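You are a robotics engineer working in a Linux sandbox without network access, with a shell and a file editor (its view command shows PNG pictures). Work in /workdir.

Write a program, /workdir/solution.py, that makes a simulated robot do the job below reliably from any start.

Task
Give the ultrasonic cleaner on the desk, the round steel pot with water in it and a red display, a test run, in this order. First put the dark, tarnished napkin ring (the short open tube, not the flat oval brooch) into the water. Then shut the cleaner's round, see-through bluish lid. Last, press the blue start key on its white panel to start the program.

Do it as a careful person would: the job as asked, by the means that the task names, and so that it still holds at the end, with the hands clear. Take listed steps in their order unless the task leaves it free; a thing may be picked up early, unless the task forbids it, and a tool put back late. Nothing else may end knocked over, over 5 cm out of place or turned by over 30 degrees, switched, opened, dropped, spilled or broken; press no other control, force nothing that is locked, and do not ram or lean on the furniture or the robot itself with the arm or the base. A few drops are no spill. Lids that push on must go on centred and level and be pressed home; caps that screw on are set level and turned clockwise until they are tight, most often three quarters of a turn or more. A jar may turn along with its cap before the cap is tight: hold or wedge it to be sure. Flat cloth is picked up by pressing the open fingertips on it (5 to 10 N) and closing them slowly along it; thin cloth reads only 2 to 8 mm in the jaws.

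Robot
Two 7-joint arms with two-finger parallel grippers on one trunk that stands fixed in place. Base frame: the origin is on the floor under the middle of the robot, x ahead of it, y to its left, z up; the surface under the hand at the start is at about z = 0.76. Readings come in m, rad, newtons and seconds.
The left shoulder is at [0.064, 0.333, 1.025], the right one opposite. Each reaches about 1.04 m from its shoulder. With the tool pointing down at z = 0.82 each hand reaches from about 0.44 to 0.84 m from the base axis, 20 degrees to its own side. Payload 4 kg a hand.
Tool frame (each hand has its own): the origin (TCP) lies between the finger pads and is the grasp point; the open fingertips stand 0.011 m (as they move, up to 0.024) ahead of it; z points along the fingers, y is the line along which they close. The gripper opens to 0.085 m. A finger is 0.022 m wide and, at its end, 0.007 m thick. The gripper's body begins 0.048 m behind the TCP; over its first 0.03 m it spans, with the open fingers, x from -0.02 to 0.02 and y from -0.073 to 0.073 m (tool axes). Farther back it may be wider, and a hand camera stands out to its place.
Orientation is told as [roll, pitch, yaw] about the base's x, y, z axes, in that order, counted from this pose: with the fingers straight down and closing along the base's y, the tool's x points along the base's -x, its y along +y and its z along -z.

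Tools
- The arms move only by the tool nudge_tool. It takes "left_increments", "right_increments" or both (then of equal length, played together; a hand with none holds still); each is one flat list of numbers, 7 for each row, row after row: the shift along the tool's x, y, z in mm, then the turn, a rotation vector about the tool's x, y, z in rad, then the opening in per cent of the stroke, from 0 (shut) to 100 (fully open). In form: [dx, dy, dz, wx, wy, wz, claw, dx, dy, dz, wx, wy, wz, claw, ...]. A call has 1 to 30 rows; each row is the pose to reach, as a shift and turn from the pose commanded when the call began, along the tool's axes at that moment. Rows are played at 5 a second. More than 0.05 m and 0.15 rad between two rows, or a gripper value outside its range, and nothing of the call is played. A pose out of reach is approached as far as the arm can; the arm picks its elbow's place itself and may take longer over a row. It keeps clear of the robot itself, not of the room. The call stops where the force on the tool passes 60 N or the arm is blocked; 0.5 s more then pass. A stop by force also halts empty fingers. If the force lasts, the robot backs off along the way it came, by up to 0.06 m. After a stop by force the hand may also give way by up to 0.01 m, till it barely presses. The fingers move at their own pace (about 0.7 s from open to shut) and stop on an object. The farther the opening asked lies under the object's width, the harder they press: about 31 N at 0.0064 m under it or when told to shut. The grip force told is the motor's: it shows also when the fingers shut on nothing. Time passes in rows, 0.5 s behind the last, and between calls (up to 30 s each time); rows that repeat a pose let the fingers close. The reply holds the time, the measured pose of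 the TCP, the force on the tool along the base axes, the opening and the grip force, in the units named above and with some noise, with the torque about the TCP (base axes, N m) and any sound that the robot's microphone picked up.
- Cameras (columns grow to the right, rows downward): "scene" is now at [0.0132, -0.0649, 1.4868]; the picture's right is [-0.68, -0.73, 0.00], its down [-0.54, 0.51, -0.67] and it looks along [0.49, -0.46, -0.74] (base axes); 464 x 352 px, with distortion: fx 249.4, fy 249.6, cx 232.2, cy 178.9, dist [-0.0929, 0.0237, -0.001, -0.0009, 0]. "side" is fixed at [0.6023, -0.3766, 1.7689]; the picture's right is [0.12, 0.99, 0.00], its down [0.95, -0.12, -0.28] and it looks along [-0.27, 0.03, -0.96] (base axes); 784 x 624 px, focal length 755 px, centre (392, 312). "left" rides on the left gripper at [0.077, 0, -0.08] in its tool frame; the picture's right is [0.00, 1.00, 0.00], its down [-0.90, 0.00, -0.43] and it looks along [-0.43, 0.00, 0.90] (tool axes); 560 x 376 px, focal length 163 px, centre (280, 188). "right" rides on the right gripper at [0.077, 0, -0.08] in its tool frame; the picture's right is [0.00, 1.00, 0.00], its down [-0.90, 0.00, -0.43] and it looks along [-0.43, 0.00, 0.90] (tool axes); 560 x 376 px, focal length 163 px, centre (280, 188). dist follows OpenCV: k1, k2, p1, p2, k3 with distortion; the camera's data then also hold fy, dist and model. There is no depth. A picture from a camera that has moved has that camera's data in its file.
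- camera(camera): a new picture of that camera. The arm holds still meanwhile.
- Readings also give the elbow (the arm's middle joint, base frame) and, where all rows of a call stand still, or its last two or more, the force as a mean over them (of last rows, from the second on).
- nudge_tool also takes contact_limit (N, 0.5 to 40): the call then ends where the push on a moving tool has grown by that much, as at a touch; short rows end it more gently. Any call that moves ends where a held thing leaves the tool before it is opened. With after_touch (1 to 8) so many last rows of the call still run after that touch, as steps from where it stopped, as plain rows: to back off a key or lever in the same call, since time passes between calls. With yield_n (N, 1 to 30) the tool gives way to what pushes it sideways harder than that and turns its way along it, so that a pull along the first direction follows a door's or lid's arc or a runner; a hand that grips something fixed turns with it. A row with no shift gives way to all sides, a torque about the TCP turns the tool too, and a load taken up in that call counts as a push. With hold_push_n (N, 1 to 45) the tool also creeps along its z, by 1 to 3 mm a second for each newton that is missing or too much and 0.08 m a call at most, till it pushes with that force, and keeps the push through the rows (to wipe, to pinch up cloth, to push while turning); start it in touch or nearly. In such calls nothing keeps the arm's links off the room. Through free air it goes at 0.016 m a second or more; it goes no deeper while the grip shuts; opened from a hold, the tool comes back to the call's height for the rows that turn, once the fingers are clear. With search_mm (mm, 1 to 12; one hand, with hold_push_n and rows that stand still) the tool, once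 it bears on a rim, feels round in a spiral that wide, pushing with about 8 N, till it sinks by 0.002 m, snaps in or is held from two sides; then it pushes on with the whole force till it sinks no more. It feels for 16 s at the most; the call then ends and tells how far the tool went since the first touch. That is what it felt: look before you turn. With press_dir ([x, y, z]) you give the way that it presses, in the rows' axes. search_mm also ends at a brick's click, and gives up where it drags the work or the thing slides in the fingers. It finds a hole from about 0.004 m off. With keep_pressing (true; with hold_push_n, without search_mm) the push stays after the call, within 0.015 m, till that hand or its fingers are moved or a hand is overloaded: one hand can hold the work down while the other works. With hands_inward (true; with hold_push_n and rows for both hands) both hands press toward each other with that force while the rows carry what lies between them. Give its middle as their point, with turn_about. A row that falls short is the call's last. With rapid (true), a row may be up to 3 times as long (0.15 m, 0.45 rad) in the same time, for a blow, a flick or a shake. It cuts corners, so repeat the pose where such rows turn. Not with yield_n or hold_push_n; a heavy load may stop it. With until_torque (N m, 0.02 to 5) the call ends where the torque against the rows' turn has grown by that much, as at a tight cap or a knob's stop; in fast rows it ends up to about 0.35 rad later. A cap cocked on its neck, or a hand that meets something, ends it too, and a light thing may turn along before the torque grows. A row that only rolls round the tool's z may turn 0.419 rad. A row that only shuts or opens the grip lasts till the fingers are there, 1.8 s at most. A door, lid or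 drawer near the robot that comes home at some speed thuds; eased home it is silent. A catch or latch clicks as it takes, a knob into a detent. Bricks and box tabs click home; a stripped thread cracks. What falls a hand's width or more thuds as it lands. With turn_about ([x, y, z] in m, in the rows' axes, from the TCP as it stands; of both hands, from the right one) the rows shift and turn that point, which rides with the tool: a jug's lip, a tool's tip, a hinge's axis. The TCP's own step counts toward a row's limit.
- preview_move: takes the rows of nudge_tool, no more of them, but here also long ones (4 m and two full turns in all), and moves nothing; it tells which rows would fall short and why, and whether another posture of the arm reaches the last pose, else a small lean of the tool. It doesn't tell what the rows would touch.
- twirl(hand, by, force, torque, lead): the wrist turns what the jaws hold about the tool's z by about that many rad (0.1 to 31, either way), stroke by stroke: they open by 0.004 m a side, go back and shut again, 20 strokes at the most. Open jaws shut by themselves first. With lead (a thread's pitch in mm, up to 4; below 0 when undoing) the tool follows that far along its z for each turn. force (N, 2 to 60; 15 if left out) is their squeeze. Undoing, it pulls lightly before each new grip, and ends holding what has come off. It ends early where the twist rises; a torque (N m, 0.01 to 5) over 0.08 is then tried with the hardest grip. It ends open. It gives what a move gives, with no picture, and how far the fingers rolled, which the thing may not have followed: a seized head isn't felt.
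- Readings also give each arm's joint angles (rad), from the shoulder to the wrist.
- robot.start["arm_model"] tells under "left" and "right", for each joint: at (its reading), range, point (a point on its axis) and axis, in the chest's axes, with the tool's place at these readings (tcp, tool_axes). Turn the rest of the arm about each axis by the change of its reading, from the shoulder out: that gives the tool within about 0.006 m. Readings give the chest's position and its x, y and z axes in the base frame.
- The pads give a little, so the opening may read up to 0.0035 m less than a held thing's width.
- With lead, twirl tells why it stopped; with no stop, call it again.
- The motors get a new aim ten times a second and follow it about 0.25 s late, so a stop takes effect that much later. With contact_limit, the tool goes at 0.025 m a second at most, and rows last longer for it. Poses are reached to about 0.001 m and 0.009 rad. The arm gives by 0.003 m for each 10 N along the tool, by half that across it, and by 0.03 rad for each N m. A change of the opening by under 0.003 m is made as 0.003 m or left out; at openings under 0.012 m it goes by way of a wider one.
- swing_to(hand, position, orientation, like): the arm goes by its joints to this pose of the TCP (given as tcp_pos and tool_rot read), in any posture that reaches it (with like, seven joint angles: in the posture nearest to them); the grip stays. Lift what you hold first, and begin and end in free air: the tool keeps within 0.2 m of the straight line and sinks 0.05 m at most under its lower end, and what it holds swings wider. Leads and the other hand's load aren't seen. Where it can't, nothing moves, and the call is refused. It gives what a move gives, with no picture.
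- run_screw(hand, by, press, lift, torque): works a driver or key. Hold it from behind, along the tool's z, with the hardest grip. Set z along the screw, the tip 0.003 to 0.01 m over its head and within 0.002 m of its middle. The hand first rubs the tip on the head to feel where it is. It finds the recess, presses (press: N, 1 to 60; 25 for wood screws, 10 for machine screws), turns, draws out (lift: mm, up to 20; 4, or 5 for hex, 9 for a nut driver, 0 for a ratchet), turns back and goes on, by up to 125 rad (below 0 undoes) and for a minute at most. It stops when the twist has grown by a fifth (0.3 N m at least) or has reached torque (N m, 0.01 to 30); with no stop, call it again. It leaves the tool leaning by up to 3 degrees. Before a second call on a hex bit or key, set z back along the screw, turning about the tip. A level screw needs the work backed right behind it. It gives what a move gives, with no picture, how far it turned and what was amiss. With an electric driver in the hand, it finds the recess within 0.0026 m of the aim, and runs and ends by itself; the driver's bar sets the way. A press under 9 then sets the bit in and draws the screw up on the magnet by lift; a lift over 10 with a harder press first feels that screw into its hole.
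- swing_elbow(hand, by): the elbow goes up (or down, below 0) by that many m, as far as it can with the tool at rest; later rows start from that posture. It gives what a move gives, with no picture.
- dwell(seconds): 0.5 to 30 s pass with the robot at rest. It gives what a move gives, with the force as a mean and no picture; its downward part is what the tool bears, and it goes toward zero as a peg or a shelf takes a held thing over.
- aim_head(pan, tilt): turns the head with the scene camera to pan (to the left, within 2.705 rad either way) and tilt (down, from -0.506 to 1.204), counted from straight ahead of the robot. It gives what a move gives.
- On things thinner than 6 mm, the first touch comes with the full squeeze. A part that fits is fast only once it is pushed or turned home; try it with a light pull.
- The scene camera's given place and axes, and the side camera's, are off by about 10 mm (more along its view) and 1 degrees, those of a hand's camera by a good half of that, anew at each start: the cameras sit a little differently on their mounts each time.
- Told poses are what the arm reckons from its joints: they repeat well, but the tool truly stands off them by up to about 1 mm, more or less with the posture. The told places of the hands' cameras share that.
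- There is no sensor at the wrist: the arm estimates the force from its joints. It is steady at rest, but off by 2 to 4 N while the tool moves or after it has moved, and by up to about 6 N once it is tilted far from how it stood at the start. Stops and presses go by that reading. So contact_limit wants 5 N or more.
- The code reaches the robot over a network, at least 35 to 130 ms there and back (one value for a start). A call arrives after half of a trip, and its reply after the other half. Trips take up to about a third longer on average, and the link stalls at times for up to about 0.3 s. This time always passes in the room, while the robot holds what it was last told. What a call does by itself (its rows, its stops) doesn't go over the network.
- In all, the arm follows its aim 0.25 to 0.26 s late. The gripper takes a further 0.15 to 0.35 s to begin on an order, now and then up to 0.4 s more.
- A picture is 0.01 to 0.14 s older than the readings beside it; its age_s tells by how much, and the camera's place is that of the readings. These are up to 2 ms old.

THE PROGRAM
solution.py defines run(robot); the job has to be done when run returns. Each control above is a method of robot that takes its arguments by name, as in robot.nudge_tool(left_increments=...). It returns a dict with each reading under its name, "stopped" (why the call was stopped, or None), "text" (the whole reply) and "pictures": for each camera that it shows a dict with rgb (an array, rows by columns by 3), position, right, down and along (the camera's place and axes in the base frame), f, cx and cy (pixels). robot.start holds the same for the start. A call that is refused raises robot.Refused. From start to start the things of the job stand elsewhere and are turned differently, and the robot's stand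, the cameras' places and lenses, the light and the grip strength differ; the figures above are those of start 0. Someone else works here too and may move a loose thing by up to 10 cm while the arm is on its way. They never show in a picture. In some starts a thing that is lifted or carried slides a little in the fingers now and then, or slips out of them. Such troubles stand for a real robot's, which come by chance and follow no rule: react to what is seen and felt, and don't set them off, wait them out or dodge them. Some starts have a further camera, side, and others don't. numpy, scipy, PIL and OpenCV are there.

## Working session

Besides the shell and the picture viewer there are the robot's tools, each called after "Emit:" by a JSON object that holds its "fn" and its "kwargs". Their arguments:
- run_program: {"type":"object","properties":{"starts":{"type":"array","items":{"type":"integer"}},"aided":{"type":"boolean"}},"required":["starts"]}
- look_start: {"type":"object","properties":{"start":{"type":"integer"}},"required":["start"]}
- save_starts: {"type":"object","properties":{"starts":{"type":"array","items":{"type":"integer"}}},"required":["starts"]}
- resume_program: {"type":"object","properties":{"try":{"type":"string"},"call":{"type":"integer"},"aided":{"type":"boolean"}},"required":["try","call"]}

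Start 0 reads:
time_s: 0.0
left_tcp_pos: [0.3704, -0.0618, 1.1488]
left_tool_rot: [0.0, 0.002, 0.0]
left_ft_force: [0.0, 0.0, 0.0]
left_torque: [0.0, 0.0, 0.0]
left_gripper_width: 0.0852
left_grip_force: 0.0
left_joint angles: [0.892, 0.473, -0.012, 0.909, 0.005, 1.759, 2.241]
left_elbow: [0.1839, 0.1851, 1.3999]
right_tcp_pos: [0.3942, -0.4877, 1.1466]
right_tool_rot: [0.0, 0.0, 0.002]
right_ft_force: [0.0, 0.0, 0.0]
right_torque: [0.0, 0.0, 0.0]
right_gripper_width: 0.0852
right_grip_force: 0.0
right_joint angles: [0.089, 0.138, 0.642, 1.412, -0.082, 1.62, -2.597]
right_elbow: [0.1221, -0.3309, 1.4411]
chest position: [0.0002, -0.0, 1.0248]
chest axes: [[1.0, 0.0004, 0.0], [-0.0004, 1.0, 0.0], [0.0, 0.0, 1.0]]
head pan, tilt: [-0.752, 0.838]
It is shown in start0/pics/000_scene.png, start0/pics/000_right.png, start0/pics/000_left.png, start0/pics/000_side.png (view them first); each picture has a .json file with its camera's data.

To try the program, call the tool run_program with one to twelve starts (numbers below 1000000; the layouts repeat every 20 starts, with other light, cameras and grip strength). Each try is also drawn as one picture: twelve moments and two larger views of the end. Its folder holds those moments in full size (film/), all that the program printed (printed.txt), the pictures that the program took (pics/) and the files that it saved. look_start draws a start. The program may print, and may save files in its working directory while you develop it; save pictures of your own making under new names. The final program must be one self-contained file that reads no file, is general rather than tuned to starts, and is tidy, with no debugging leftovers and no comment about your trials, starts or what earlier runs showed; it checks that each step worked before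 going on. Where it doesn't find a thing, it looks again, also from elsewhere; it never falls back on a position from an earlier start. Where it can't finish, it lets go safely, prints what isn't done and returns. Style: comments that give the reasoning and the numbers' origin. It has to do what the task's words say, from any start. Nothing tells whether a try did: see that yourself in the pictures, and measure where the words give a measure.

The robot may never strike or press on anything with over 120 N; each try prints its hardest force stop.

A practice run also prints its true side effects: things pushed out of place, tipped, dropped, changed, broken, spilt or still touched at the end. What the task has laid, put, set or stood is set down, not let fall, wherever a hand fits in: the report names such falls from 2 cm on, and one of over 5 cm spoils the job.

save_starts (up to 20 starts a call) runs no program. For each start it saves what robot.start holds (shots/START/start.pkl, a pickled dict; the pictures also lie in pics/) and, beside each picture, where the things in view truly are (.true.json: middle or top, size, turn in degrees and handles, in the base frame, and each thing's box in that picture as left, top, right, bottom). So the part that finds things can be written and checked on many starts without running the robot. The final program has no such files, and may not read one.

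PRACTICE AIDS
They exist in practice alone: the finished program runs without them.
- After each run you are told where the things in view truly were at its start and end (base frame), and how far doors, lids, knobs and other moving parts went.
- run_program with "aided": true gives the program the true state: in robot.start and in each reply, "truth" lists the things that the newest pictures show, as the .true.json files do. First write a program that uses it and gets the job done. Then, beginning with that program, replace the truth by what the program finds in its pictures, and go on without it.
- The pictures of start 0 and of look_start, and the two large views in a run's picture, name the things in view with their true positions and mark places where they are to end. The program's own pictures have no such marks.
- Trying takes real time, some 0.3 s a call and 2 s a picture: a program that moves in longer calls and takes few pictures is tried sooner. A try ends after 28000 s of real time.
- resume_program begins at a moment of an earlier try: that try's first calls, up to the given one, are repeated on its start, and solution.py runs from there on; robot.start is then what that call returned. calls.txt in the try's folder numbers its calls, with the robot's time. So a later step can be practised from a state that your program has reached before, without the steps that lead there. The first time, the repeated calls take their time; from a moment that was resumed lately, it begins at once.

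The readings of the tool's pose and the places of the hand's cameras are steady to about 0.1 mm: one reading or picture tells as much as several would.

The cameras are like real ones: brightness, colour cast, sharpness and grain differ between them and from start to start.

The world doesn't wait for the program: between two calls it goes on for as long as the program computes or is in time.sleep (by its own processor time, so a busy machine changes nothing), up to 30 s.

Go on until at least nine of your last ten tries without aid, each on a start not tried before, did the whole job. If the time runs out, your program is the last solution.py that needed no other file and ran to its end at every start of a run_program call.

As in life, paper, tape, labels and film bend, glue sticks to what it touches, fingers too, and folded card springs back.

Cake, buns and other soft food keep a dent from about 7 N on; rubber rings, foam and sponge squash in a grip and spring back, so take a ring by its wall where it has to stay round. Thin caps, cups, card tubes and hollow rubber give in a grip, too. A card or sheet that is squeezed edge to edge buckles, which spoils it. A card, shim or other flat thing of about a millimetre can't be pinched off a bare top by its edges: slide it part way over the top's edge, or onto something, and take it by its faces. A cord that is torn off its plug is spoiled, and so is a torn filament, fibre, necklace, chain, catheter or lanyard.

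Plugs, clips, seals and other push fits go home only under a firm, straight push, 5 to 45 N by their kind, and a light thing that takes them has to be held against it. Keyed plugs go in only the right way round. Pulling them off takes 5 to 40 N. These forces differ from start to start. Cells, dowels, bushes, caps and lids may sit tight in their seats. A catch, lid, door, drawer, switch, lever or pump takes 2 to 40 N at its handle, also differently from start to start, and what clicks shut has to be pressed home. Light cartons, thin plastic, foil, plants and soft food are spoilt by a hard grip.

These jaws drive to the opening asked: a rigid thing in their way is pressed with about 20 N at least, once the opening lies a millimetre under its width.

```bash
cd /workdir; ls -laR . | head -50; cat start0/pics/*.json; nproc; free -g; python3 -c "import cv2, scipy, numpy; print(cv2.__version__, scipy.__version__, numpy.__version__)"
```

```text
.:
total 16
drwxr-xr-x  4 agent agent 4096 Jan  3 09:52 .
drwxr-xr-x 22 root  root  4096 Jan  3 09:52 ..
drwxr-xr-x  2 agent agent 4096 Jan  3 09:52 pics
drwxr-xr-x  3 agent agent 4096 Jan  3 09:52 start0

./pics:
total 8
drwxr-xr-x 2 agent agent 4096 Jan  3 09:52 .
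drwxr-xr-x 4 agent agent 4096 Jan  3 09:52 ..

./start0:
total 12
drwxr-xr-x 3 agent agent 4096 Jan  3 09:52 .
drwxr-xr-x 4 agent agent 4096 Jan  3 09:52 ..
drwxr-xr-x 2 agent agent 4096 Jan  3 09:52 pics

./start0/pics:
total 1604
drwxr-xr-x 2 agent agent   4096 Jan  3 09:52 .
drwxr-xr-x 3 agent agent   4096 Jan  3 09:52 ..
-rw-r--r-- 1 agent agent    198 Jan  1  1970 000_left.json
-rw-r--r-- 1 agent agent 380639 Jan  1  1970 000_left.png
-rw-r--r-- 1 agent agent    197 Jan  1  1970 000_right.json
-rw-r--r-- 1 agent agent 342601 Jan  1  1970 000_right.png
-rw-r--r-- 1 agent agent    279 Jan  1  1970 000_scene.json
-rw-r--r-- 1 agent agent 245048 Jan  1  1970 000_scene.png
-rw-r--r-- 1 agent agent    197 Jan  1  1970 000_side.json
-rw-r--r-- 1 agent agent 643166 Jan  1  1970 000_side.png
{"position": [0.2934, -0.0613, 1.2281], "right": [-0.0003, 1.0, -0.0004], "down": [0.9034, 0.0005, 0.4288], "along": [0.4288, -0.0002, -0.9034], "f": 163.3, "cx": 280.0, "cy": 188.0, "age_s": 0.049}{"position": [0.3162, -0.4873, 1.2269], "right": [-0.0017, 1.0, -0.0003], "down": [0.9026, 0.0017, 0.4306], "along": [0.4306, 0.0005, -0.9026], "f": 163.3, "cx": 280.0, "cy": 188.0, "age_s": 0.031}{"position": [0.0132, -0.0649, 1.4868], "right": [-0.6832, -0.7302, 0.0], "down": [-0.5423, 0.5074, -0.6697], "along": [0.4891, -0.4576, -0.7426], "f": 249.4, "cx": 232.2, "cy": 178.9, "fy": 249.6, "dist": [-0.0929, 0.0237, -0.001, -0.0009, 0], "model": "radial", "age_s": 0.031}{"position": [0.6023, -0.3766, 1.7689], "right": [0.1225, 0.9925, 0.0], "down": [0.9538, -0.1177, -0.2765], "along": [-0.2745, 0.0339, -0.961], "f": 755.2, "cx": 392.0, "cy": 312.0, "age_s": 0.096}2
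               total        used        free      shared  buff/cache   available
Mem:               3           0           3           0           0           3
Swap:              0           0           0
4.12.0 1.16.1 2.3.5
```

View /workdir/start0/pics/000_scene.png

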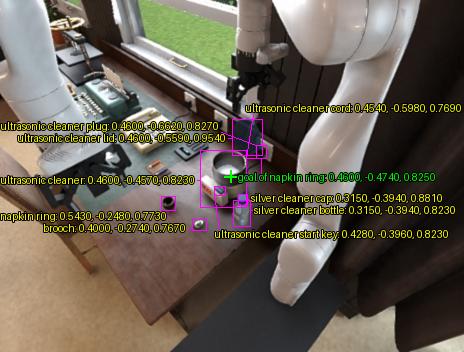

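View /workdir/start0/pics/000_right.png

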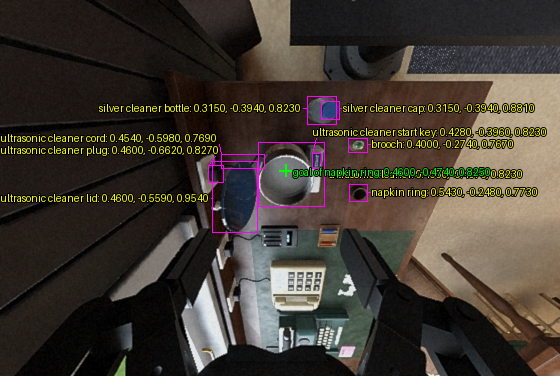

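View /workdir/start0/pics/000_left.png

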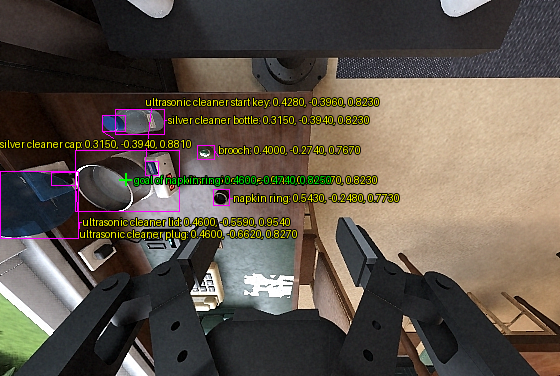

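View /workdir/start0/pics/000_side.png

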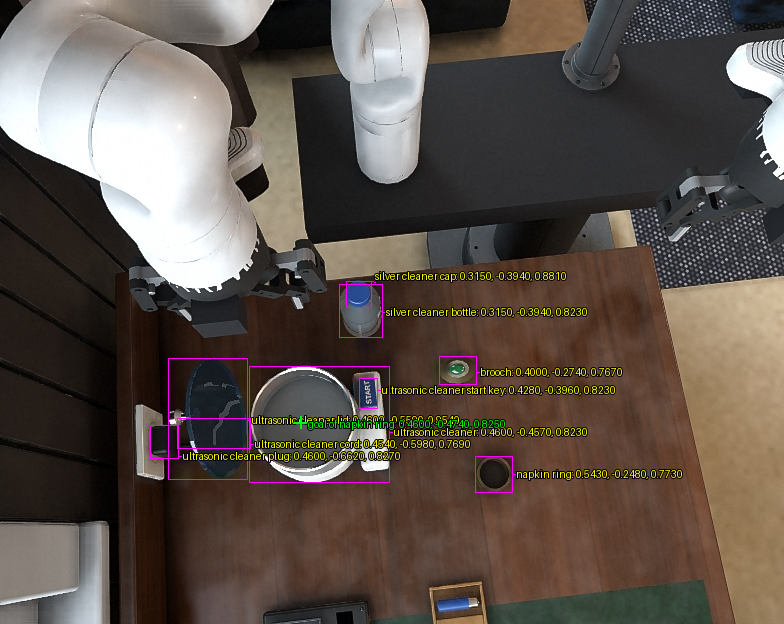

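Emit:
{"fn": "save_starts", "kwargs": {"starts": [0,1,2,3,4,5,6,7,8,9,10,11,12,13,14,15,16,17,18,19]}}

```text
shots/0: start.pkl, pics/000_scene.true.json, pics/000_right.true.json, pics/000_left.true.json, pics/000_side.true.json
shots/1: start.pkl, pics/000_scene.true.json, pics/000_right.true.json, pics/000_left.true.json, pics/000_side.true.json
shots/2: start.pkl, pics/000_scene.true.json, pics/000_right.true.json, pics/000_left.true.json, pics/000_side.true.json
shots/3: start.pkl, pics/000_scene.true.json, pics/000_right.true.json, pics/000_left.true.json, pics/000_side.true.json
shots/4: start.pkl, pics/000_scene.true.json, pics/000_right.true.json, pics/000_left.true.json, pics/000_side.true.json
shots/5: start.pkl, pics/000_scene.true.json, pics/000_right.true.json, pics/000_left.true.json, pics/000_side.true.json
shots/6: start.pkl, pics/000_scene.true.json, pics/000_right.true.json, pics/000_left.true.json, pics/000_side.true.json
shots/7: start.pkl, pics/000_scene.true.json, pics/000_right.true.json, pics/000_left.true.json, pics/000_side.true.json
shots/8: start.pkl, pics/000_scene.true.json, pics/000_right.true.json, pics/000_left.true.json, pics/000_side.true.json
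shots/9: start.pkl, pics/000_scene.true.json, pics/000_right.true.json, pics/000_left.true.json, pics/000_side.true.json
shots/10: start.pkl, pics/000_scene.true.json, pics/000_right.true.json, pics/000_left.true.json, pics/000_side.true.json
shots/11: start.pkl, pics/000_scene.true.json, pics/000_right.true.json, pics/000_left.true.json, pics/000_side.true.json
shots/12: start.pkl, pics/000_scene.true.json, pics/000_right.true.json, pics/000_left.true.json, pics/000_side.true.json
shots/13: start.pkl, pics/000_scene.true.json, pics/000_right.true.json, pics/000_left.true.json, pics/000_side.true.json
shots/14: start.pkl, pics/000_scene.true.json, pics/000_right.true.json, pics/000_left.true.json, pics/000_side.true.json
shots/15: start.pkl, pics/000_scene.true.json, pics/000_right.true.json, pics/000_left.true.json, pics/000_side.true.json
shots/16: start.pkl, pics/000_scene.true.json, pics/000_right.true.json, pics/000_left.true.json, pics/000_side.true.json
shots/17: start.pkl, pics/000_scene.true.json, pics/000_right.true.json, pics/000_left.true.json, pics/000_side.true.json
shots/18: start.pkl, pics/000_scene.true.json, pics/000_right.true.json, pics/000_left.true.json, pics/000_side.true.json
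shots/19: start.pkl, pics/000_scene.true.json, pics/000_right.true.json, pics/000_left.true.json, pics/000_side.true.json
```

```bash
cd /workdir; ls shots/0 shots/0/pics; cat shots/0/pics/000_side.true.json; echo; python3 -c "
import pickle, numpy as np
s=pickle.load(open('shots/0/start.pkl','rb'))
for k,v in s.items():
    if k=='pictures':
        for c,p in v.items(): print(c,{a:(b.shape if a=='rgb' else b) for a,b in p.items()})
    else: print(k,':',v)
"
```

```text
shots/0:
pics
start.pkl

shots/0/pics:
000_left.json
000_left.png
000_left.true.json
000_right.json
000_right.png
000_right.true.json
000_scene.json
000_scene.png
000_scene.true.json
000_side.json
000_side.png
000_side.true.json
{"time_s": 0.0, "things": [{"name": "napkin ring", "centre": [0.543, -0.248, 0.773], "size": [0.044, 0.044, 0.025], "yaw": -71.0, "tilt": 0, "foot_top_z": [0.76, 0.785], "box": [475, 456, 512, 492]}, {"name": "ultrasonic bath", "top": [0.46, -0.474, 0.825], "size": [0.08, 0.08], "yaw": -180.0}, {"name": "ultrasonic cleaner lid", "centre": [0.46, -0.559, 0.954], "handles": [[0.46, -0.593, 0.984], [0.46, -0.593, 0.984]], "moves": "turns", "axis": [1.0, 0.0, 0.0], "pivot": [0.46, -0.54, 0.888], "now": 105.0, "shut_open": [0.0, 105.0], "box": [168, 358, 247, 479]}, {"name": "ultrasonic cleaner start key", "centre": [0.428, -0.396, 0.823], "handles": [[0.428, -0.396, 0.826]], "moves": "slides", "axis": [0.0, 0.0, -1.0], "now": -0.0, "shut_open": [0.0, 0.003], "box": [359, 378, 377, 408]}, {"name": "silver cleaner cap", "centre": [0.315, -0.394, 0.881], "size": [0.031, 0.031, 0.015], "yaw": -180.0, "tilt": 0, "foot_top_z": [0.873, 0.888], "box": [346, 281, 371, 307]}, {"name": "silver cleaner bottle", "centre": [0.315, -0.394, 0.823], "size": [0.052, 0.052, 0.125], "yaw": -180.0, "tilt":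 0, "foot_top_z": [0.76, 0.885], "box": [339, 284, 382, 337]}, {"name": "ultrasonic cleaner", "centre": [0.46, -0.457, 0.823], "size": [0.124, 0.157, 0.125], "yaw": -180.0, "tilt": 0, "foot_top_z": [0.76, 0.885], "box": [249, 366, 389, 482]}, {"name": "ultrasonic cleaner plug", "centre": [0.46, -0.662, 0.827], "size": [0.036, 0.04, 0.043], "yaw": -180.0, "tilt": 90, "foot_top_z": [0.807, 0.847], "box": [150, 425, 178, 458]}, {"name": "ultrasonic cleaner cord", "centre": [0.454, -0.598, 0.769], "corners": [[0.43, -0.534, 0.775], [0.461, -0.653, 0.783], [0.461, -0.653, 0.783], [0.43, -0.534, 0.775]], "top_z": 0.797, "box": [177, 418, 250, 448]}, {"name": "brooch", "centre": [0.4, -0.274, 0.767], "size": [0.049, 0.038, 0.014], "yaw": 90.0, "tilt": 0, "foot_top_z": [0.76, 0.774], "box": [439, 356, 476, 384]}]}
stopped : None
text : time_s: 0.0
left_tcp_pos: [0.3704, -0.0618, 1.1488]
left_tool_rot: [0.0, 0.002, 0.0]
left_ft_force: [0.0, 0.0, 0.0]
left_torque: [0.0, 0.0, 0.0]
left_gripper_width: 0.0852
left_grip_force: 0.0
left_joint angles: [0.892, 0.473, -0.012, 0.909, 0.005, 1.759, 2.241]
left_elbow: [0.1839, 0.1851, 1.3999]
right_tcp_pos: [0.3942, -0.4877, 1.1466]
right_tool_rot: [0.0, 0.0, 0.002]
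right_ft_force: [0.0, 0.0, 0.0]
right_torque: [0.0, 0.0, 0.0]
right_gripper_width: 0.0852
right_grip_force: 0.0
right_joint angles: [0.089, 0.138, 0.642, 1.412, -0.082, 1.62, -2.597]
right_elbow: [0.1221, -0.3309, 1.4411]
chest position: [0.0002, -0.0, 1.0248]
chest axes: [[1.0, 0.0004, 0.0], [-0.0004, 1.0, 0.0], [0.0, 0.0, 1.0]]
head pan, tilt: [-0.752, 0.838]
time_s : 0.0
left_tcp_pos : [0.3704, -0.0618, 1.1488]
left_tool_rot : [0.0, 0.002, 0.0]
left_ft_force : [0.0, 0.0, 0.0]
left_torque : [0.0, 0.0, 0.0]
left_gripper_width : 0.0852
left_grip_force : 0.0
left_joint angles : [0.892, 0.473, -0.012, 0.909, 0.005, 1.759, 2.241]
left_elbow : [0.1839, 0.1851, 1.3999]
right_tcp_pos : [0.3942, -0.4877, 1.1466]
right_tool_rot : [0.0, 0.0, 0.002]
right_ft_force : [0.0, 0.0, 0.0]
right_torque : [0.0, 0.0, 0.0]
right_gripper_width : 0.0852
right_grip_force : 0.0
right_joint angles : [0.089, 0.138, 0.642, 1.412, -0.082, 1.62, -2.597]
right_elbow : [0.1221, -0.3309, 1.4411]
chest position : [0.0002, -0.0, 1.0248]
chest axes : [[1.0, 0.0004, 0.0], [-0.0004, 1.0, 0.0], [0.0, 0.0, 1.0]]
head pan, tilt : [-0.752, 0.838]
scene {'position': array([ 0.0132, -0.0649,  1.4868]), 'right': array([-0.6832, -0.7302,  0.    ]), 'down': array([-0.5423,  0.5074, -0.6697]), 'along': array([ 0.4891, -0.4576, -0.7426]), 'f': 249.4, 'cx': 232.2, 'cy': 178.9, 'fy': 249.6, 'dist': array([-0.0929,  0.0237, -0.001 , -0.0009,  0.    ]), 'model': 'radial', 'age_s': 0.031, 'rgb': (352, 464, 3)}
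right {'position': array([ 0.3162, -0.4873,  1.2269]), 'right': array([-1.7e-03,  1.0e+00, -3.0e-04]), 'down': array([0.9026, 0.0017, 0.4306]), 'along': array([ 4.306e-01,  5.000e-04, -9.026e-01]), 'f': 163.3, 'cx': 280.0, 'cy': 188.0, 'age_s': 0.031, 'rgb': (376, 560, 3)}
left {'position': array([ 0.2934, -0.0613,  1.2281]), 'right': array([-3.e-04,  1.e+00, -4.e-04]), 'down': array([9.034e-01, 5.000e-04, 4.288e-01]), 'along': array([ 4.288e-01, -2.000e-04, -9.034e-01]), 'f': 163.3, 'cx': 280.0, 'cy': 188.0, 'age_s': 0.049, 'rgb': (376, 560, 3)}
side {'position': array([ 0.6023, -0.3766,  1.7689]), 'right': array([0.1225, 0.9925, 0.    ]), 'down': array([ 0.9538, -0.1177, -0.2765]), 'along': array([-0.2745,  0.0339, -0.961 ]), 'f': 755.2, 'cx': 392.0, 'cy': 312.0, 'age_s': 0.096, 'rgb': (624, 784, 3)}
arm_model : {'left': {'at': [0.89117, 0.47246, -0.01274, 0.90949, 0.00454, 1.75999, 2.24083], 'range': [[-3.05433, 3.05433], [-2.19911, 2.19911], [-3.05433, 3.05433], [0.03491, 2.53073], [-3.05433, 3.05433], [-2.04204, 2.04204], [-3.05433, 3.05433]], 'point': [[0.06, 0.33, -0.1284], [0.0642, 0.3334, 0.0], [0.1293, 0.2629, 0.1873], [0.1845, 0.1845, 0.3747], [0.3065, 0.02, 0.4139], [0.371, -0.0616, 0.4338], [0.3706, -0.0619, 0.2663]], 'axis': [[0.0, 0.0, -1.0], [0.7778, 0.6286, 0.0], [0.286, -0.3539, 0.8905], [0.7848, 0.6197, -0.0058], [0.6095, -0.7702, 0.1877], [0.7843, 0.6204, -0.0013], [-0.0012, -0.0006, -1.0]], 'slides': [False, False, False, False, False, False, False], 'tcp': [0.3704, -0.0619, 0.1243], 'tool_axes': [[-1.0, 0.0008, 0.0012], [0.0008, 1.0, -0.0006], [-0.0012, -0.0006, -1.0]]}, 'right': {'at': [0.08936, 0.13718, 0.64158, 1.4111, -0.08238, 1.61967, -2.59722], 'range': [[-3.05433, 3.05433], [-2.19911, 2.19911], [-3.05433, 3.05433], [0.03491, 2.53073], [-3.05433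, 3.05433], [-2.04204, 2.04204], [-3.05433, 3.05433]], 'point': [[0.06, -0.33, -0.1284], [0.0605, -0.3354, 0.0], [0.0897, -0.3391, 0.2084], [0.1216, -0.3312, 0.4163], [0.3031, -0.4334, 0.4261], [0.3937, -0.488, 0.4313], [0.3939, -0.4878, 0.2638]], 'axis': [[0.0, 0.0, 1.0], [-0.0892, 0.996, 0.0], [-0.1361, -0.0122, -0.9906], [0.5191, 0.8508, -0.0818], [-0.8547, 0.5167, -0.0494], [0.5173, 0.8558, 0.0004], [-0.0007, -0.0001, 1.0]], 'slides': [False, False, False, False, False, False, False], 'tcp': [0.394, -0.4878, 0.1218], 'tool_axes': [[-1.0, -0.0006, -0.0007], [-0.0006, 1.0, 0.0001], [0.0007, 0.0001, -1.0]]}}
```

```bash
cd /workdir; mkdir -p dev; cat > dev/summ.py <<'E'
import pickle, numpy as np, json, glob, sys
for i in map(int,sys.argv[1:]):
    s=pickle.load(open(f'shots/{i}/start.pkl','rb'))
    th={}
    for f in glob.glob(f'shots/{i}/pics/*.true.json'):
        for t in json.load(open(f))['things']: th[t['name']]=t
    print('==',i,list(s['pictures']),'L',s['left_tcp_pos'],s['left_tool_rot'],'R',s['right_tcp_pos'],s['right_tool_rot'],s['head pan, tilt'], s['chest position'])
    for n,t in th.items():
        if n in('ultrasonic cleaner cord','ultrasonic cleaner plug','silver cleaner cap'):continue
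        print('   ',n,{k:v for k,v in t.items() if k not in('name','box','moves','tilt')})
E
python3 dev/summ.py $(seq 0 19)
```

```text
== 0 ['scene', 'right', 'left', 'side'] L [0.3704, -0.0618, 1.1488] [0.0, 0.002, 0.0] R [0.3942, -0.4877, 1.1466] [0.0, 0.0, 0.002] [-0.752, 0.838] [0.0002, -0.0, 1.0248]
    napkin ring {'centre': [0.543, -0.248, 0.773], 'size': [0.044, 0.044, 0.025], 'yaw': -71.0, 'foot_top_z': [0.76, 0.785]}
    ultrasonic bath {'top': [0.46, -0.474, 0.825], 'size': [0.08, 0.08], 'yaw': -180.0}
    ultrasonic cleaner lid {'centre': [0.46, -0.559, 0.954], 'handles': [[0.46, -0.593, 0.984], [0.46, -0.593, 0.984]], 'axis': [1.0, 0.0, 0.0], 'pivot': [0.46, -0.54, 0.888], 'now': 105.0, 'shut_open': [0.0, 105.0]}
    ultrasonic cleaner start key {'centre': [0.428, -0.396, 0.823], 'handles': [[0.428, -0.396, 0.826]], 'axis': [0.0, 0.0, -1.0], 'now': -0.0, 'shut_open': [0.0, 0.003]}
    silver cleaner bottle {'centre': [0.315, -0.394, 0.823], 'size': [0.052, 0.052, 0.125], 'yaw': -180.0, 'foot_top_z': [0.76, 0.885]}
    ultrasonic cleaner {'centre': [0.46, -0.457, 0.823], 'size': [0.124, 0.157, 0.125], 'yaw': -180.0, 'foot_top_z': [0.76, 0.885]}
    brooch {'centre': [0.4, -0.274, 0.767], 'size': [0.049, 0.038, 0.014], 'yaw': 90.0, 'foot_top_z': [0.76, 0.774]}
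== 1 ['scene', 'right', 'left', 'side'] L [0.3521, 0.1317, 1.1793] [0.0, 0.0, 0.0] R [0.3815, -0.257, 1.1331] [0.0, 0.0, 0.0] [-0.148, 0.759] [-0.0001, 0.0, 1.025]
    napkin ring {'centre': [0.595, -0.025, 0.773], 'size': [0.044, 0.044, 0.025], 'yaw': -124.0, 'foot_top_z': [0.76, 0.785]}
    ultrasonic bath {'top': [0.731, -0.081, 0.825], 'size': [0.08, 0.08], 'yaw': -135.0}
    ultrasonic cleaner lid {'centre': [0.791, -0.141, 0.954], 'handles': [[0.816, -0.165, 0.984], [0.816, -0.165, 0.984]], 'axis': [0.71, 0.71, 0.0], 'pivot': [0.778, -0.127, 0.888], 'now': 105.0, 'shut_open': [0.0, 105.0]}
    ultrasonic cleaner start key {'centre': [0.653, -0.048, 0.823], 'handles': [[0.653, -0.048, 0.826]], 'axis': [0.0, 0.0, -1.0], 'now': -0.0, 'shut_open': [0.0, 0.003]}
    silver cleaner bottle {'centre': [0.572, -0.127, 0.823], 'size': [0.052, 0.052, 0.125], 'yaw': -135.0, 'foot_top_z': [0.76, 0.885]}
== 2 ['scene', 'right', 'left', 'side'] L [0.3481, 0.1428, 1.159] [0.0, 0.0, 0.0] R [0.4348, -0.1508, 1.1409] [0.0, 0.0, 0.0] [0.286, 0.552] [0.0001, 0.0001, 1.0248]
    napkin ring {'centre': [0.703, 0.335, 0.773], 'size': [0.044, 0.044, 0.025], 'yaw': -149.0, 'foot_top_z': [0.76, 0.785]}
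    ultrasonic bath {'top': [0.731, -0.01, 0.825], 'size': [0.08, 0.08], 'yaw': -135.0}
    ultrasonic cleaner lid {'centre': [0.791, -0.07, 0.954], 'handles': [[0.816, -0.094, 0.984], [0.816, -0.094, 0.984]], 'axis': [0.71, 0.71, 0.0], 'pivot': [0.778, -0.057, 0.888], 'now': 105.0, 'shut_open': [0.0, 105.0]}
    ultrasonic cleaner start key {'centre': [0.653, 0.023, 0.823], 'handles': [[0.653, 0.023, 0.826]], 'axis': [0.0, 0.0, -1.0], 'now': -0.0, 'shut_open': [0.0, 0.003]}
    silver cleaner bottle {'centre': [0.572, -0.056, 0.823], 'size': [0.052, 0.052, 0.125], 'yaw': -135.0, 'foot_top_z': [0.76, 0.885]}
    brooch {'centre': [0.547, 0.089, 0.767], 'size': [0.049, 0.038, 0.014], 'yaw': 135.0, 'foot_top_z': [0.76, 0.774]}
== 3 ['scene', 'right', 'left', 'side'] L [0.3321, 0.1763, 1.2056] [0.0, 0.0, 0.0] R [0.3457, -0.148, 1.1659] [0.0, 0.0, 0.0] [-0.075, 0.881] [0.0, -0.0001, 1.0249]
    napkin ring {'centre': [0.567, 0.298, 0.773], 'size': [0.044, 0.044, 0.025], 'yaw': 101.0, 'foot_top_z': [0.76, 0.785]}
    ultrasonic bath {'top': [0.696, -0.045, 0.825], 'size': [0.08, 0.08], 'yaw': -135.0}
    ultrasonic cleaner lid {'centre': [0.756, -0.105, 0.954], 'handles': [[0.78, -0.13, 0.984], [0.78, -0.13, 0.984]], 'axis': [0.71, 0.71, 0.0], 'pivot': [0.742, -0.092, 0.888], 'now': 105.0, 'shut_open': [0.0, 105.0]}
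    ultrasonic cleaner start key {'centre': [0.618, -0.013, 0.823], 'handles': [[0.618, -0.013, 0.826]], 'axis': [0.0, 0.0, -1.0], 'now': -0.0, 'shut_open': [0.0, 0.003]}
    silver cleaner bottle {'centre': [0.537, -0.091, 0.823], 'size': [0.052, 0.052, 0.125], 'yaw': -135.0, 'foot_top_z': [0.76, 0.885]}
== 4 ['scene', 'right', 'left', 'side'] L [0.423, 0.1799, 1.131] [0.0, 0.002, 0.0] R [0.3449, -0.1496, 1.1932] [0.0, 0.0, 0.0] [0.208, 0.679] [0.0002, 0.0001, 1.0248]
    napkin ring {'centre': [0.458, 0.113, 0.773], 'size': [0.044, 0.044, 0.025], 'yaw': 127.0, 'foot_top_z': [0.76, 0.785]}
    ultrasonic bath {'top': [0.731, -0.01, 0.825], 'size': [0.08, 0.08], 'yaw': -135.0}
    ultrasonic cleaner lid {'centre': [0.791, -0.07, 0.954], 'handles': [[0.816, -0.094, 0.984], [0.816, -0.094, 0.984]], 'axis': [0.71, 0.71, 0.0], 'pivot': [0.778, -0.057, 0.888], 'now': 105.0, 'shut_open': [0.0, 105.0]}
    ultrasonic cleaner start key {'centre': [0.653, 0.023, 0.823], 'handles': [[0.653, 0.023, 0.826]], 'axis': [0.0, 0.0, -1.0], 'now': -0.0, 'shut_open': [0.0, 0.003]}
    brooch {'centre': [0.547, 0.089, 0.767], 'size': [0.049, 0.038, 0.014], 'yaw': 135.0, 'foot_top_z': [0.76, 0.774]}
    silver cleaner bottle {'centre': [0.572, -0.056, 0.823], 'size': [0.052, 0.052, 0.125], 'yaw': -135.0, 'foot_top_z': [0.76, 0.885]}
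== 5 ['scene', 'right', 'left', 'side'] L [0.4346, 0.1494, 1.0989] [-0.002, 0.0, -0.002] R [0.4059, -0.2162, 1.1467] [0.0, 0.0, 0.0] [-0.122, 0.883] [-0.0, 0.0, 1.0248]
    napkin ring {'centre': [0.389, 0.181, 0.773], 'size': [0.044, 0.044, 0.025], 'yaw': 42.0, 'foot_top_z': [0.76, 0.785]}
    ultrasonic bath {'top': [0.696, -0.045, 0.825], 'size': [0.08, 0.08], 'yaw': -135.0}
    ultrasonic cleaner lid {'centre': [0.756, -0.105, 0.954], 'handles': [[0.78, -0.13, 0.984], [0.78, -0.13, 0.984]], 'axis': [0.71, 0.71, 0.0], 'pivot': [0.742, -0.092, 0.888], 'now': 105.0, 'shut_open': [0.0, 105.0]}
    ultrasonic cleaner start key {'centre': [0.618, -0.013, 0.823], 'handles': [[0.618, -0.013, 0.826]], 'axis': [0.0, 0.0, -1.0], 'now': -0.0, 'shut_open': [0.0, 0.003]}
    brooch {'centre': [0.512, 0.054, 0.767], 'size': [0.049, 0.038, 0.014], 'yaw': 135.0, 'foot_top_z': [0.76, 0.774]}
    silver cleaner bottle {'centre': [0.537, -0.091, 0.823], 'size': [0.052, 0.052, 0.125], 'yaw': -135.0, 'foot_top_z': [0.76, 0.885]}
    ultrasonic cleaner {'centre': [0.684, -0.034, 0.823], 'size': [0.124, 0.157, 0.125], 'yaw': -135.0, 'foot_top_z': [0.76, 0.885]}
== 6 ['scene', 'right', 'left', 'side'] L [0.4231, 0.1806, 1.0986] [0.0, 0.0, -0.002] R [0.406, -0.2162, 1.0989] [0.002, 0.0, -0.002] [-0.023, 0.787] [-0.0001, -0.0001, 1.0249]
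    napkin ring {'centre': [0.784, 0.087, 0.773], 'size': [0.044, 0.044, 0.025], 'yaw': 28.0, 'foot_top_z': [0.76, 0.785]}
    ultrasonic bath {'top': [0.696, -0.045, 0.825], 'size': [0.08, 0.08], 'yaw': -135.0}
    ultrasonic cleaner lid {'centre': [0.756, -0.105, 0.954], 'handles': [[0.78, -0.13, 0.984], [0.78, -0.13, 0.984]], 'axis': [0.71, 0.71, 0.0], 'pivot': [0.742, -0.092, 0.888], 'now': 105.0, 'shut_open': [0.0, 105.0]}
    ultrasonic cleaner start key {'centre': [0.618, -0.013, 0.823], 'handles': [[0.618, -0.013, 0.826]], 'axis': [0.0, 0.0, -1.0], 'now': -0.0, 'shut_open': [0.0, 0.003]}
    silver cleaner bottle {'centre': [0.537, -0.091, 0.823], 'size': [0.052, 0.052, 0.125], 'yaw': -135.0, 'foot_top_z': [0.76, 0.885]}
    brooch {'centre': [0.512, 0.054, 0.767], 'size': [0.049, 0.038, 0.014], 'yaw': 135.0, 'foot_top_z': [0.76, 0.774]}
    ultrasonic cleaner {'centre': [0.684, -0.034, 0.823], 'size': [0.124, 0.157, 0.125], 'yaw': -135.0, 'foot_top_z': [0.76, 0.885]}
== 7 ['scene', 'right', 'left', 'side'] L [0.3707, -0.0644, 1.1437] [0.0, 0.0, 0.0] R [0.315, -0.4428, 1.2032] [0.0, -0.002, 0.0] [-0.518, 0.874] [-0.0001, -0.0, 1.025]
    napkin ring {'centre': [0.469, -0.108, 0.773], 'size': [0.044, 0.044, 0.025], 'yaw': -35.0, 'foot_top_z': [0.76, 0.785]}
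    ultrasonic bath {'top': [0.46, -0.474, 0.825], 'size': [0.08, 0.08], 'yaw': 180.0}
    ultrasonic cleaner lid {'centre': [0.46, -0.559, 0.954], 'handles': [[0.46, -0.594, 0.984], [0.46, -0.594, 0.984]], 'axis': [1.0, 0.0, 0.0], 'pivot': [0.46, -0.54, 0.888], 'now': 105.0, 'shut_open': [0.0, 105.0]}
    ultrasonic cleaner start key {'centre': [0.428, -0.396, 0.823], 'handles': [[0.428, -0.396, 0.826]], 'axis': [0.0, 0.0, -1.0], 'now': -0.0, 'shut_open': [0.0, 0.003]}
    silver cleaner bottle {'centre': [0.315, -0.394, 0.823], 'size': [0.052, 0.052, 0.125], 'yaw': 180.0, 'foot_top_z': [0.76, 0.885]}
    ultrasonic cleaner {'centre': [0.46, -0.458, 0.823], 'size': [0.124, 0.157, 0.125], 'yaw': 180.0, 'foot_top_z': [0.76, 0.885]}
    brooch {'centre': [0.4, -0.274, 0.767], 'size': [0.049, 0.038, 0.014], 'yaw': 90.0, 'foot_top_z': [0.76, 0.774]}
== 8 ['scene', 'right', 'left', 'side'] L [0.4301, 0.163, 1.0987] [0.0, 0.0, 0.0] R [0.3407, -0.1591, 1.2011] [0.0, 0.0, 0.0] [-0.22, 0.614] [-0.0002, 0.0001, 1.0247]
    napkin ring {'centre': [0.743, 0.23, 0.773], 'size': [0.044, 0.044, 0.025], 'yaw': -58.0, 'foot_top_z': [0.76, 0.785]}
    ultrasonic bath {'top': [0.731, -0.01, 0.825], 'size': [0.08, 0.08], 'yaw': -135.0}
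    ultrasonic cleaner lid {'centre': [0.791, -0.07, 0.954], 'handles': [[0.816, -0.094, 0.984], [0.816, -0.094, 0.984]], 'axis': [0.71, 0.71, 0.0], 'pivot': [0.778, -0.057, 0.888], 'now': 105.0, 'shut_open': [0.0, 105.0]}
    ultrasonic cleaner start key {'centre': [0.653, 0.023, 0.823], 'handles': [[0.653, 0.023, 0.826]], 'axis': [0.0, 0.0, -1.0], 'now': -0.0, 'shut_open': [0.0, 0.003]}
    brooch {'centre': [0.547, 0.089, 0.767], 'size': [0.049, 0.038, 0.014], 'yaw': 135.0, 'foot_top_z': [0.76, 0.774]}
    silver cleaner bottle {'centre': [0.572, -0.056, 0.823], 'size': [0.052, 0.052, 0.125], 'yaw': -135.0, 'foot_top_z': [0.76, 0.885]}
    ultrasonic cleaner {'centre': [0.719, 0.002, 0.823], 'size': [0.124, 0.157, 0.125], 'yaw': -135.0, 'foot_top_z': [0.76, 0.885]}
== 9 ['scene', 'right', 'left', 'side'] L [0.3761, -0.0097, 1.229] [0.0, 0.0, 0.0] R [0.4595, -0.492, 1.0992] [0.0, -0.002, 0.0] [-0.771, 0.901] [-0.0, 0.0001, 1.025]
    napkin ring {'centre': [0.507, -0.224, 0.773], 'size': [0.044, 0.044, 0.025], 'yaw': 78.0, 'foot_top_z': [0.76, 0.785]}
    ultrasonic bath {'top': [0.46, -0.474, 0.825], 'size': [0.08, 0.08], 'yaw': 180.0}
    ultrasonic cleaner lid {'centre': [0.46, -0.559, 0.954], 'handles': [[0.46, -0.594, 0.984], [0.46, -0.594, 0.984]], 'axis': [1.0, 0.0, 0.0], 'pivot': [0.46, -0.54, 0.888], 'now': 105.0, 'shut_open': [0.0, 105.0]}
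    ultrasonic cleaner start key {'centre': [0.428, -0.396, 0.823], 'handles': [[0.428, -0.396, 0.826]], 'axis': [0.0, 0.0, -1.0], 'now': -0.0, 'shut_open': [0.0, 0.003]}
    ultrasonic cleaner {'centre': [0.46, -0.458, 0.823], 'size': [0.124, 0.157, 0.125], 'yaw': 180.0, 'foot_top_z': [0.76, 0.885]}
    silver cleaner bottle {'centre': [0.315, -0.394, 0.823], 'size': [0.052, 0.052, 0.125], 'yaw': 180.0, 'foot_top_z': [0.76, 0.885]}
    brooch {'centre': [0.4, -0.274, 0.767], 'size': [0.049, 0.038, 0.014], 'yaw': 90.0, 'foot_top_z': [0.76, 0.774]}
    cell charger plug {'centre': [0.72, -0.662, 0.827], 'size': [0.036, 0.04, 0.043], 'yaw': -180.0, 'foot_top_z': [0.807, 0.847]}
    cell charger {'centre': [0.72, -0.489, 0.774], 'size': [0.09, 0.13, 0.028], 'yaw': 180.0, 'foot_top_z': [0.76, 0.788]}
    rechargeable cell {'centre': [0.693, -0.314, 0.77], 'size': [0.014, 0.014, 0.05], 'yaw': 180.0, 'foot_top_z': [0.762, 0.778]}
    cell charger cord {'centre': [0.726, -0.612, 0.769], 'corners': [[0.72, -0.557, 0.77], [0.721, -0.653, 0.775], [0.722, -0.654, 0.783], [0.72, -0.557, 0.77]], 'top_z': 0.797}
== 10 ['scene', 'right', 'left', 'side'] L [0.4515, -0.0867, 1.1279] [-0.002, 0.0, 0.001] R [0.3217, -0.438, 1.2027] [0.0, 0.0, 0.0] [-0.703, 0.932] [-0.0001, 0.0001, 1.0248]
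    napkin ring {'centre': [0.528, -0.095, 0.773], 'size': [0.044, 0.044, 0.025], 'yaw': -89.0, 'foot_top_z': [0.76, 0.785]}
    ultrasonic bath {'top': [0.46, -0.474, 0.825], 'size': [0.08, 0.08], 'yaw': 180.0}
    ultrasonic cleaner lid {'centre': [0.46, -0.559, 0.954], 'handles': [[0.46, -0.594, 0.984], [0.46, -0.594, 0.984]], 'axis': [1.0, 0.0, 0.0], 'pivot': [0.46, -0.54, 0.888], 'now': 105.0, 'shut_open': [0.0, 105.0]}
    ultrasonic cleaner start key {'centre': [0.428, -0.396, 0.823], 'handles': [[0.428, -0.396, 0.826]], 'axis': [0.0, 0.0, -1.0], 'now': -0.0, 'shut_open': [0.0, 0.003]}
    silver cleaner bottle {'centre': [0.315, -0.394, 0.823], 'size': [0.052, 0.052, 0.125], 'yaw': 180.0, 'foot_top_z': [0.76, 0.885]}
    brooch {'centre': [0.4, -0.274, 0.767], 'size': [0.049, 0.038, 0.014], 'yaw': 90.0, 'foot_top_z': [0.76, 0.774]}
    ultrasonic cleaner {'centre': [0.46, -0.458, 0.823], 'size': [0.124, 0.157, 0.125], 'yaw': 180.0, 'foot_top_z': [0.76, 0.885]}
== 11 ['scene', 'right', 'left', 'side'] L [0.4227, 0.1811, 1.1333] [0.0, 0.0, 0.0] R [0.4162, -0.1955, 1.0989] [0.0, 0.0, 0.0] [-0.257, 0.894] [-0.0, 0.0001, 1.0247]
    napkin ring {'centre': [0.37, 0.165, 0.773], 'size': [0.044, 0.044, 0.025], 'yaw': -137.0, 'foot_top_z': [0.76, 0.785]}
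    ultrasonic bath {'top': [0.696, -0.045, 0.825], 'size': [0.08, 0.08], 'yaw': -135.0}
    ultrasonic cleaner lid {'centre': [0.756, -0.105, 0.954], 'handles': [[0.78, -0.13, 0.984], [0.78, -0.13, 0.984]], 'axis': [0.71, 0.71, 0.0], 'pivot': [0.742, -0.092, 0.888], 'now': 105.0, 'shut_open': [0.0, 105.0]}
    ultrasonic cleaner start key {'centre': [0.618, -0.013, 0.823], 'handles': [[0.618, -0.013, 0.826]], 'axis': [0.0, 0.0, -1.0], 'now': -0.0, 'shut_open': [0.0, 0.003]}
    silver cleaner bottle {'centre': [0.537, -0.091, 0.823], 'size': [0.052, 0.052, 0.125], 'yaw': -135.0, 'foot_top_z': [0.76, 0.885]}
    brooch {'centre': [0.512, 0.054, 0.767], 'size': [0.049, 0.038, 0.014], 'yaw': 135.0, 'foot_top_z': [0.76, 0.774]}
    ultrasonic cleaner {'centre': [0.684, -0.034, 0.823], 'size': [0.124, 0.157, 0.125], 'yaw': -135.0, 'foot_top_z': [0.76, 0.885]}
== 12 ['scene', 'right', 'left', 'side'] L [0.4263, 0.172, 1.1384] [0.0, 0.0, 0.0] R [0.3426, -0.1556, 1.217] [0.0, 0.002, 0.0] [0.122, 0.639] [-0.0001, -0.0, 1.0247]
    napkin ring {'centre': [0.797, 0.088, 0.773], 'size': [0.044, 0.044, 0.025], 'yaw': 13.0, 'foot_top_z': [0.76, 0.785]}
    ultrasonic bath {'top': [0.731, -0.01, 0.825], 'size': [0.08, 0.08], 'yaw': -135.0}
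    ultrasonic cleaner lid {'centre': [0.791, -0.07, 0.954], 'handles': [[0.816, -0.094, 0.984], [0.816, -0.094, 0.984]], 'axis': [0.71, 0.71, 0.0], 'pivot': [0.778, -0.057, 0.888], 'now': 105.0, 'shut_open': [0.0, 105.0]}
    ultrasonic cleaner start key {'centre': [0.653, 0.023, 0.823], 'handles': [[0.653, 0.023, 0.826]], 'axis': [0.0, 0.0, -1.0], 'now': -0.0, 'shut_open': [0.0, 0.003]}
    brooch {'centre': [0.547, 0.089, 0.767], 'size': [0.049, 0.038, 0.014], 'yaw': 135.0, 'foot_top_z': [0.76, 0.774]}
    silver cleaner bottle {'centre': [0.572, -0.056, 0.823], 'size': [0.052, 0.052, 0.125], 'yaw': -135.0, 'foot_top_z': [0.76, 0.885]}
== 13 ['scene', 'right', 'left', 'side'] L [0.4293, 0.1662, 1.099] [0.0, -0.001, 0.003] R [0.4345, -0.1508, 1.1332] [0.0, 0.0, 0.0] [0.278, 0.836] [0.0001, 0.0, 1.0248]
    napkin ring {'centre': [0.652, 0.297, 0.773], 'size': [0.044, 0.044, 0.025], 'yaw': 65.0, 'foot_top_z': [0.76, 0.785]}
    ultrasonic bath {'top': [0.731, -0.01, 0.825], 'size': [0.08, 0.08], 'yaw': -135.0}
    ultrasonic cleaner lid {'centre': [0.791, -0.07, 0.954], 'handles': [[0.816, -0.094, 0.984], [0.816, -0.094, 0.984]], 'axis': [0.71, 0.71, 0.0], 'pivot': [0.778, -0.057, 0.888], 'now': 105.0, 'shut_open': [0.0, 105.0]}
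    ultrasonic cleaner start key {'centre': [0.653, 0.023, 0.823], 'handles': [[0.653, 0.023, 0.826]], 'axis': [0.0, 0.0, -1.0], 'now': -0.0, 'shut_open': [0.0, 0.003]}
    silver cleaner bottle {'centre': [0.572, -0.056, 0.823], 'size': [0.052, 0.052, 0.125], 'yaw': -135.0, 'foot_top_z': [0.76, 0.885]}
    brooch {'centre': [0.547, 0.089, 0.767], 'size': [0.049, 0.038, 0.014], 'yaw': 135.0, 'foot_top_z': [0.76, 0.774]}
    ultrasonic cleaner {'centre': [0.719, 0.002, 0.823], 'size': [0.124, 0.157, 0.125], 'yaw': -135.0, 'foot_top_z': [0.76, 0.885]}
== 14 ['scene', 'right', 'left', 'side'] L [0.3484, 0.1417, 1.1575] [0.0, 0.0, 0.0] R [0.3469, -0.1459, 1.1875] [0.0, 0.0, 0.0] [-0.176, 0.794] [0.0, 0.0, 1.0247]
    napkin ring {'centre': [0.549, 0.151, 0.773], 'size': [0.044, 0.044, 0.025], 'yaw': -91.0, 'foot_top_z': [0.76, 0.785]}
    ultrasonic bath {'top': [0.767, -0.045, 0.825], 'size': [0.08, 0.08], 'yaw': -135.0}
    ultrasonic cleaner lid {'centre': [0.827, -0.105, 0.954], 'handles': [[0.851, -0.13, 0.984], [0.851, -0.13, 0.984]], 'axis': [0.71, 0.71, 0.0], 'pivot': [0.813, -0.092, 0.888], 'now': 105.0, 'shut_open': [0.0, 105.0]}
    ultrasonic cleaner start key {'centre': [0.689, -0.013, 0.823], 'handles': [[0.689, -0.013, 0.826]], 'axis': [0.0, 0.0, -1.0], 'now': -0.0, 'shut_open': [0.0, 0.003]}
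== 15 ['scene', 'right', 'left', 'side'] L [0.3098, 0.5741, 1.0989] [0.0, 0.0, 0.0] R [0.3576, -0.1166, 1.1679] [0.0, 0.0, 0.0] [-0.014, 0.744] [-0.0001, 0.0001, 1.0249]
    napkin ring {'centre': [0.702, 0.333, 0.773], 'size': [0.044, 0.044, 0.025], 'yaw': -139.0, 'foot_top_z': [0.76, 0.785]}
    ultrasonic bath {'top': [0.767, -0.045, 0.825], 'size': [0.08, 0.08], 'yaw': -135.0}
    ultrasonic cleaner lid {'centre': [0.827, -0.105, 0.954], 'handles': [[0.851, -0.13, 0.984], [0.851, -0.13, 0.984]], 'axis': [0.71, 0.71, 0.0], 'pivot': [0.813, -0.092, 0.888], 'now': 105.0, 'shut_open': [0.0, 105.0]}
    ultrasonic cleaner start key {'centre': [0.689, -0.013, 0.823], 'handles': [[0.689, -0.013, 0.826]], 'axis': [0.0, 0.0, -1.0], 'now': -0.0, 'shut_open': [0.0, 0.003]}
    silver cleaner bottle {'centre': [0.607, -0.091, 0.823], 'size': [0.052, 0.052, 0.125], 'yaw': -135.0, 'foot_top_z': [0.76, 0.885]}
== 16 ['scene', 'right', 'left', 'side'] L [0.3501, 0.1378, 1.1639] [0.0, 0.0, 0.0] R [0.3191, -0.1991, 1.2187] [0.0, 0.0, 0.0] [0.005, 0.867] [0.0001, 0.0002, 1.025]
    napkin ring {'centre': [0.535, 0.098, 0.773], 'size': [0.044, 0.044, 0.025], 'yaw': -62.0, 'foot_top_z': [0.76, 0.785]}
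    ultrasonic bath {'top': [0.731, -0.081, 0.825], 'size': [0.08, 0.08], 'yaw': -135.0}
    ultrasonic cleaner lid {'centre': [0.791, -0.141, 0.954], 'handles': [[0.816, -0.165, 0.984], [0.816, -0.165, 0.984]], 'axis': [0.71, 0.71, 0.0], 'pivot': [0.778, -0.127, 0.888], 'now': 105.0, 'shut_open': [0.0, 105.0]}
    ultrasonic cleaner start key {'centre': [0.653, -0.048, 0.823], 'handles': [[0.653, -0.048, 0.826]], 'axis': [0.0, 0.0, -1.0], 'now': -0.0, 'shut_open': [0.0, 0.003]}
== 17 ['scene', 'right', 'left', 'side'] L [0.341, 0.1595, 1.1662] [0.0, 0.0, 0.0] R [0.3538, -0.1285, 1.1833] [0.0, 0.0, -0.004] [0.129, 0.803] [0.0001, 0.0001, 1.0247]
    napkin ring {'centre': [0.559, 0.305, 0.773], 'size': [0.044, 0.044, 0.025], 'yaw': -163.0, 'foot_top_z': [0.76, 0.785]}
    ultrasonic bath {'top': [0.696, -0.045, 0.825], 'size': [0.08, 0.08], 'yaw': -135.0}
    ultrasonic cleaner lid {'centre': [0.756, -0.105, 0.954], 'handles': [[0.78, -0.13, 0.984], [0.78, -0.13, 0.984]], 'axis': [0.71, 0.71, 0.0], 'pivot': [0.742, -0.092, 0.888], 'now': 105.0, 'shut_open': [0.0, 105.0]}
    ultrasonic cleaner start key {'centre': [0.618, -0.013, 0.823], 'handles': [[0.618, -0.013, 0.826]], 'axis': [0.0, 0.0, -1.0], 'now': -0.0, 'shut_open': [0.0, 0.003]}
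    silver cleaner bottle {'centre': [0.537, -0.091, 0.823], 'size': [0.052, 0.052, 0.125], 'yaw': -135.0, 'foot_top_z': [0.76, 0.885]}
    brooch {'centre': [0.512, 0.054, 0.767], 'size': [0.049, 0.038, 0.014], 'yaw': 135.0, 'foot_top_z': [0.76, 0.774]}
== 18 ['scene', 'right', 'left', 'side'] L [0.3664, 0.0838, 1.1993] [0.0, 0.0, 0.0] R [0.3421, -0.1584, 1.2031] [0.001, -0.002, 0.002] [-0.026, 0.864] [-0.0001, 0.0001, 1.0246]
    napkin ring {'centre': [0.539, 0.24, 0.773], 'size': [0.044, 0.044, 0.025], 'yaw': 115.0, 'foot_top_z': [0.76, 0.785]}
    ultrasonic bath {'top': [0.696, -0.116, 0.825], 'size': [0.08, 0.08], 'yaw': -135.0}
    ultrasonic cleaner lid {'centre': [0.756, -0.176, 0.954], 'handles': [[0.78, -0.2, 0.984], [0.78, -0.2, 0.984]], 'axis': [0.71, 0.71, 0.0], 'pivot': [0.742, -0.163, 0.888], 'now': 105.0, 'shut_open': [0.0, 105.0]}
    ultrasonic cleaner start key {'centre': [0.618, -0.083, 0.823], 'handles': [[0.618, -0.083, 0.826]], 'axis': [0.0, 0.0, -1.0], 'now': -0.0, 'shut_open': [0.0, 0.003]}
    silver cleaner bottle {'centre': [0.537, -0.162, 0.823], 'size': [0.052, 0.052, 0.125], 'yaw': -135.0, 'foot_top_z': [0.76, 0.885]}
== 19 ['scene', 'right', 'left', 'side'] L [0.3526, 0.1306, 1.1952] [0.0, 0.0, 0.0] R [0.3275, -0.1851, 1.2089] [0.0, 0.0, 0.0] [-0.117, 0.843] [0.0001, -0.0001, 1.0248]
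    napkin ring {'centre': [0.4, 0.098, 0.773], 'size': [0.044, 0.044, 0.025], 'yaw': -26.0, 'foot_top_z': [0.76, 0.785]}
    ultrasonic bath {'top': [0.696, -0.116, 0.825], 'size': [0.08, 0.08], 'yaw': -135.0}
    ultrasonic cleaner lid {'centre': [0.756, -0.176, 0.954], 'handles': [[0.78, -0.2, 0.984], [0.78, -0.2, 0.984]], 'axis': [0.71, 0.71, 0.0], 'pivot': [0.742, -0.163, 0.888], 'now': 105.0, 'shut_open': [0.0, 105.0]}
    ultrasonic cleaner start key {'centre': [0.618, -0.083, 0.823], 'handles': [[0.618, -0.083, 0.826]], 'axis': [0.0, 0.0, -1.0], 'now': -0.0, 'shut_open': [0.0, 0.003]}
    silver cleaner bottle {'centre': [0.537, -0.162, 0.823], 'size': [0.052, 0.052, 0.125], 'yaw': -135.0, 'foot_top_z': [0.76, 0.885]}
```

```bash
cd /workdir; cat > dev/mont.py <<'E'
import pickle, numpy as np, cv2, sys
cam=sys.argv[1]; out=sys.argv[2]; ids=list(map(int,sys.argv[3:]))
ims=[]
for i in ids:
    s=pickle.load(open(f'shots/{i}/start.pkl','rb'))
    im=s['pictures'][cam]['rgb'][...,::-1].copy()
    cv2.putText(im,str(i),(5,20),0,0.7,(0,255,255),2)
    ims.append(im)
n=3 if cam!='side' else 2
if cam=='scene': n=4
while len(ims)%n: ims.append(ims[0]*0)
cv2.imwrite(out,np.vstack([np.hstack(ims[k:k+n]) for k in range(0,len(ims),n)]))
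E
python3 dev/mont.py scene dev/m1.png $(seq 0 19); python3 dev/mont.py right dev/m2.png $(seq 0 11)
```

```text
(no output)
```

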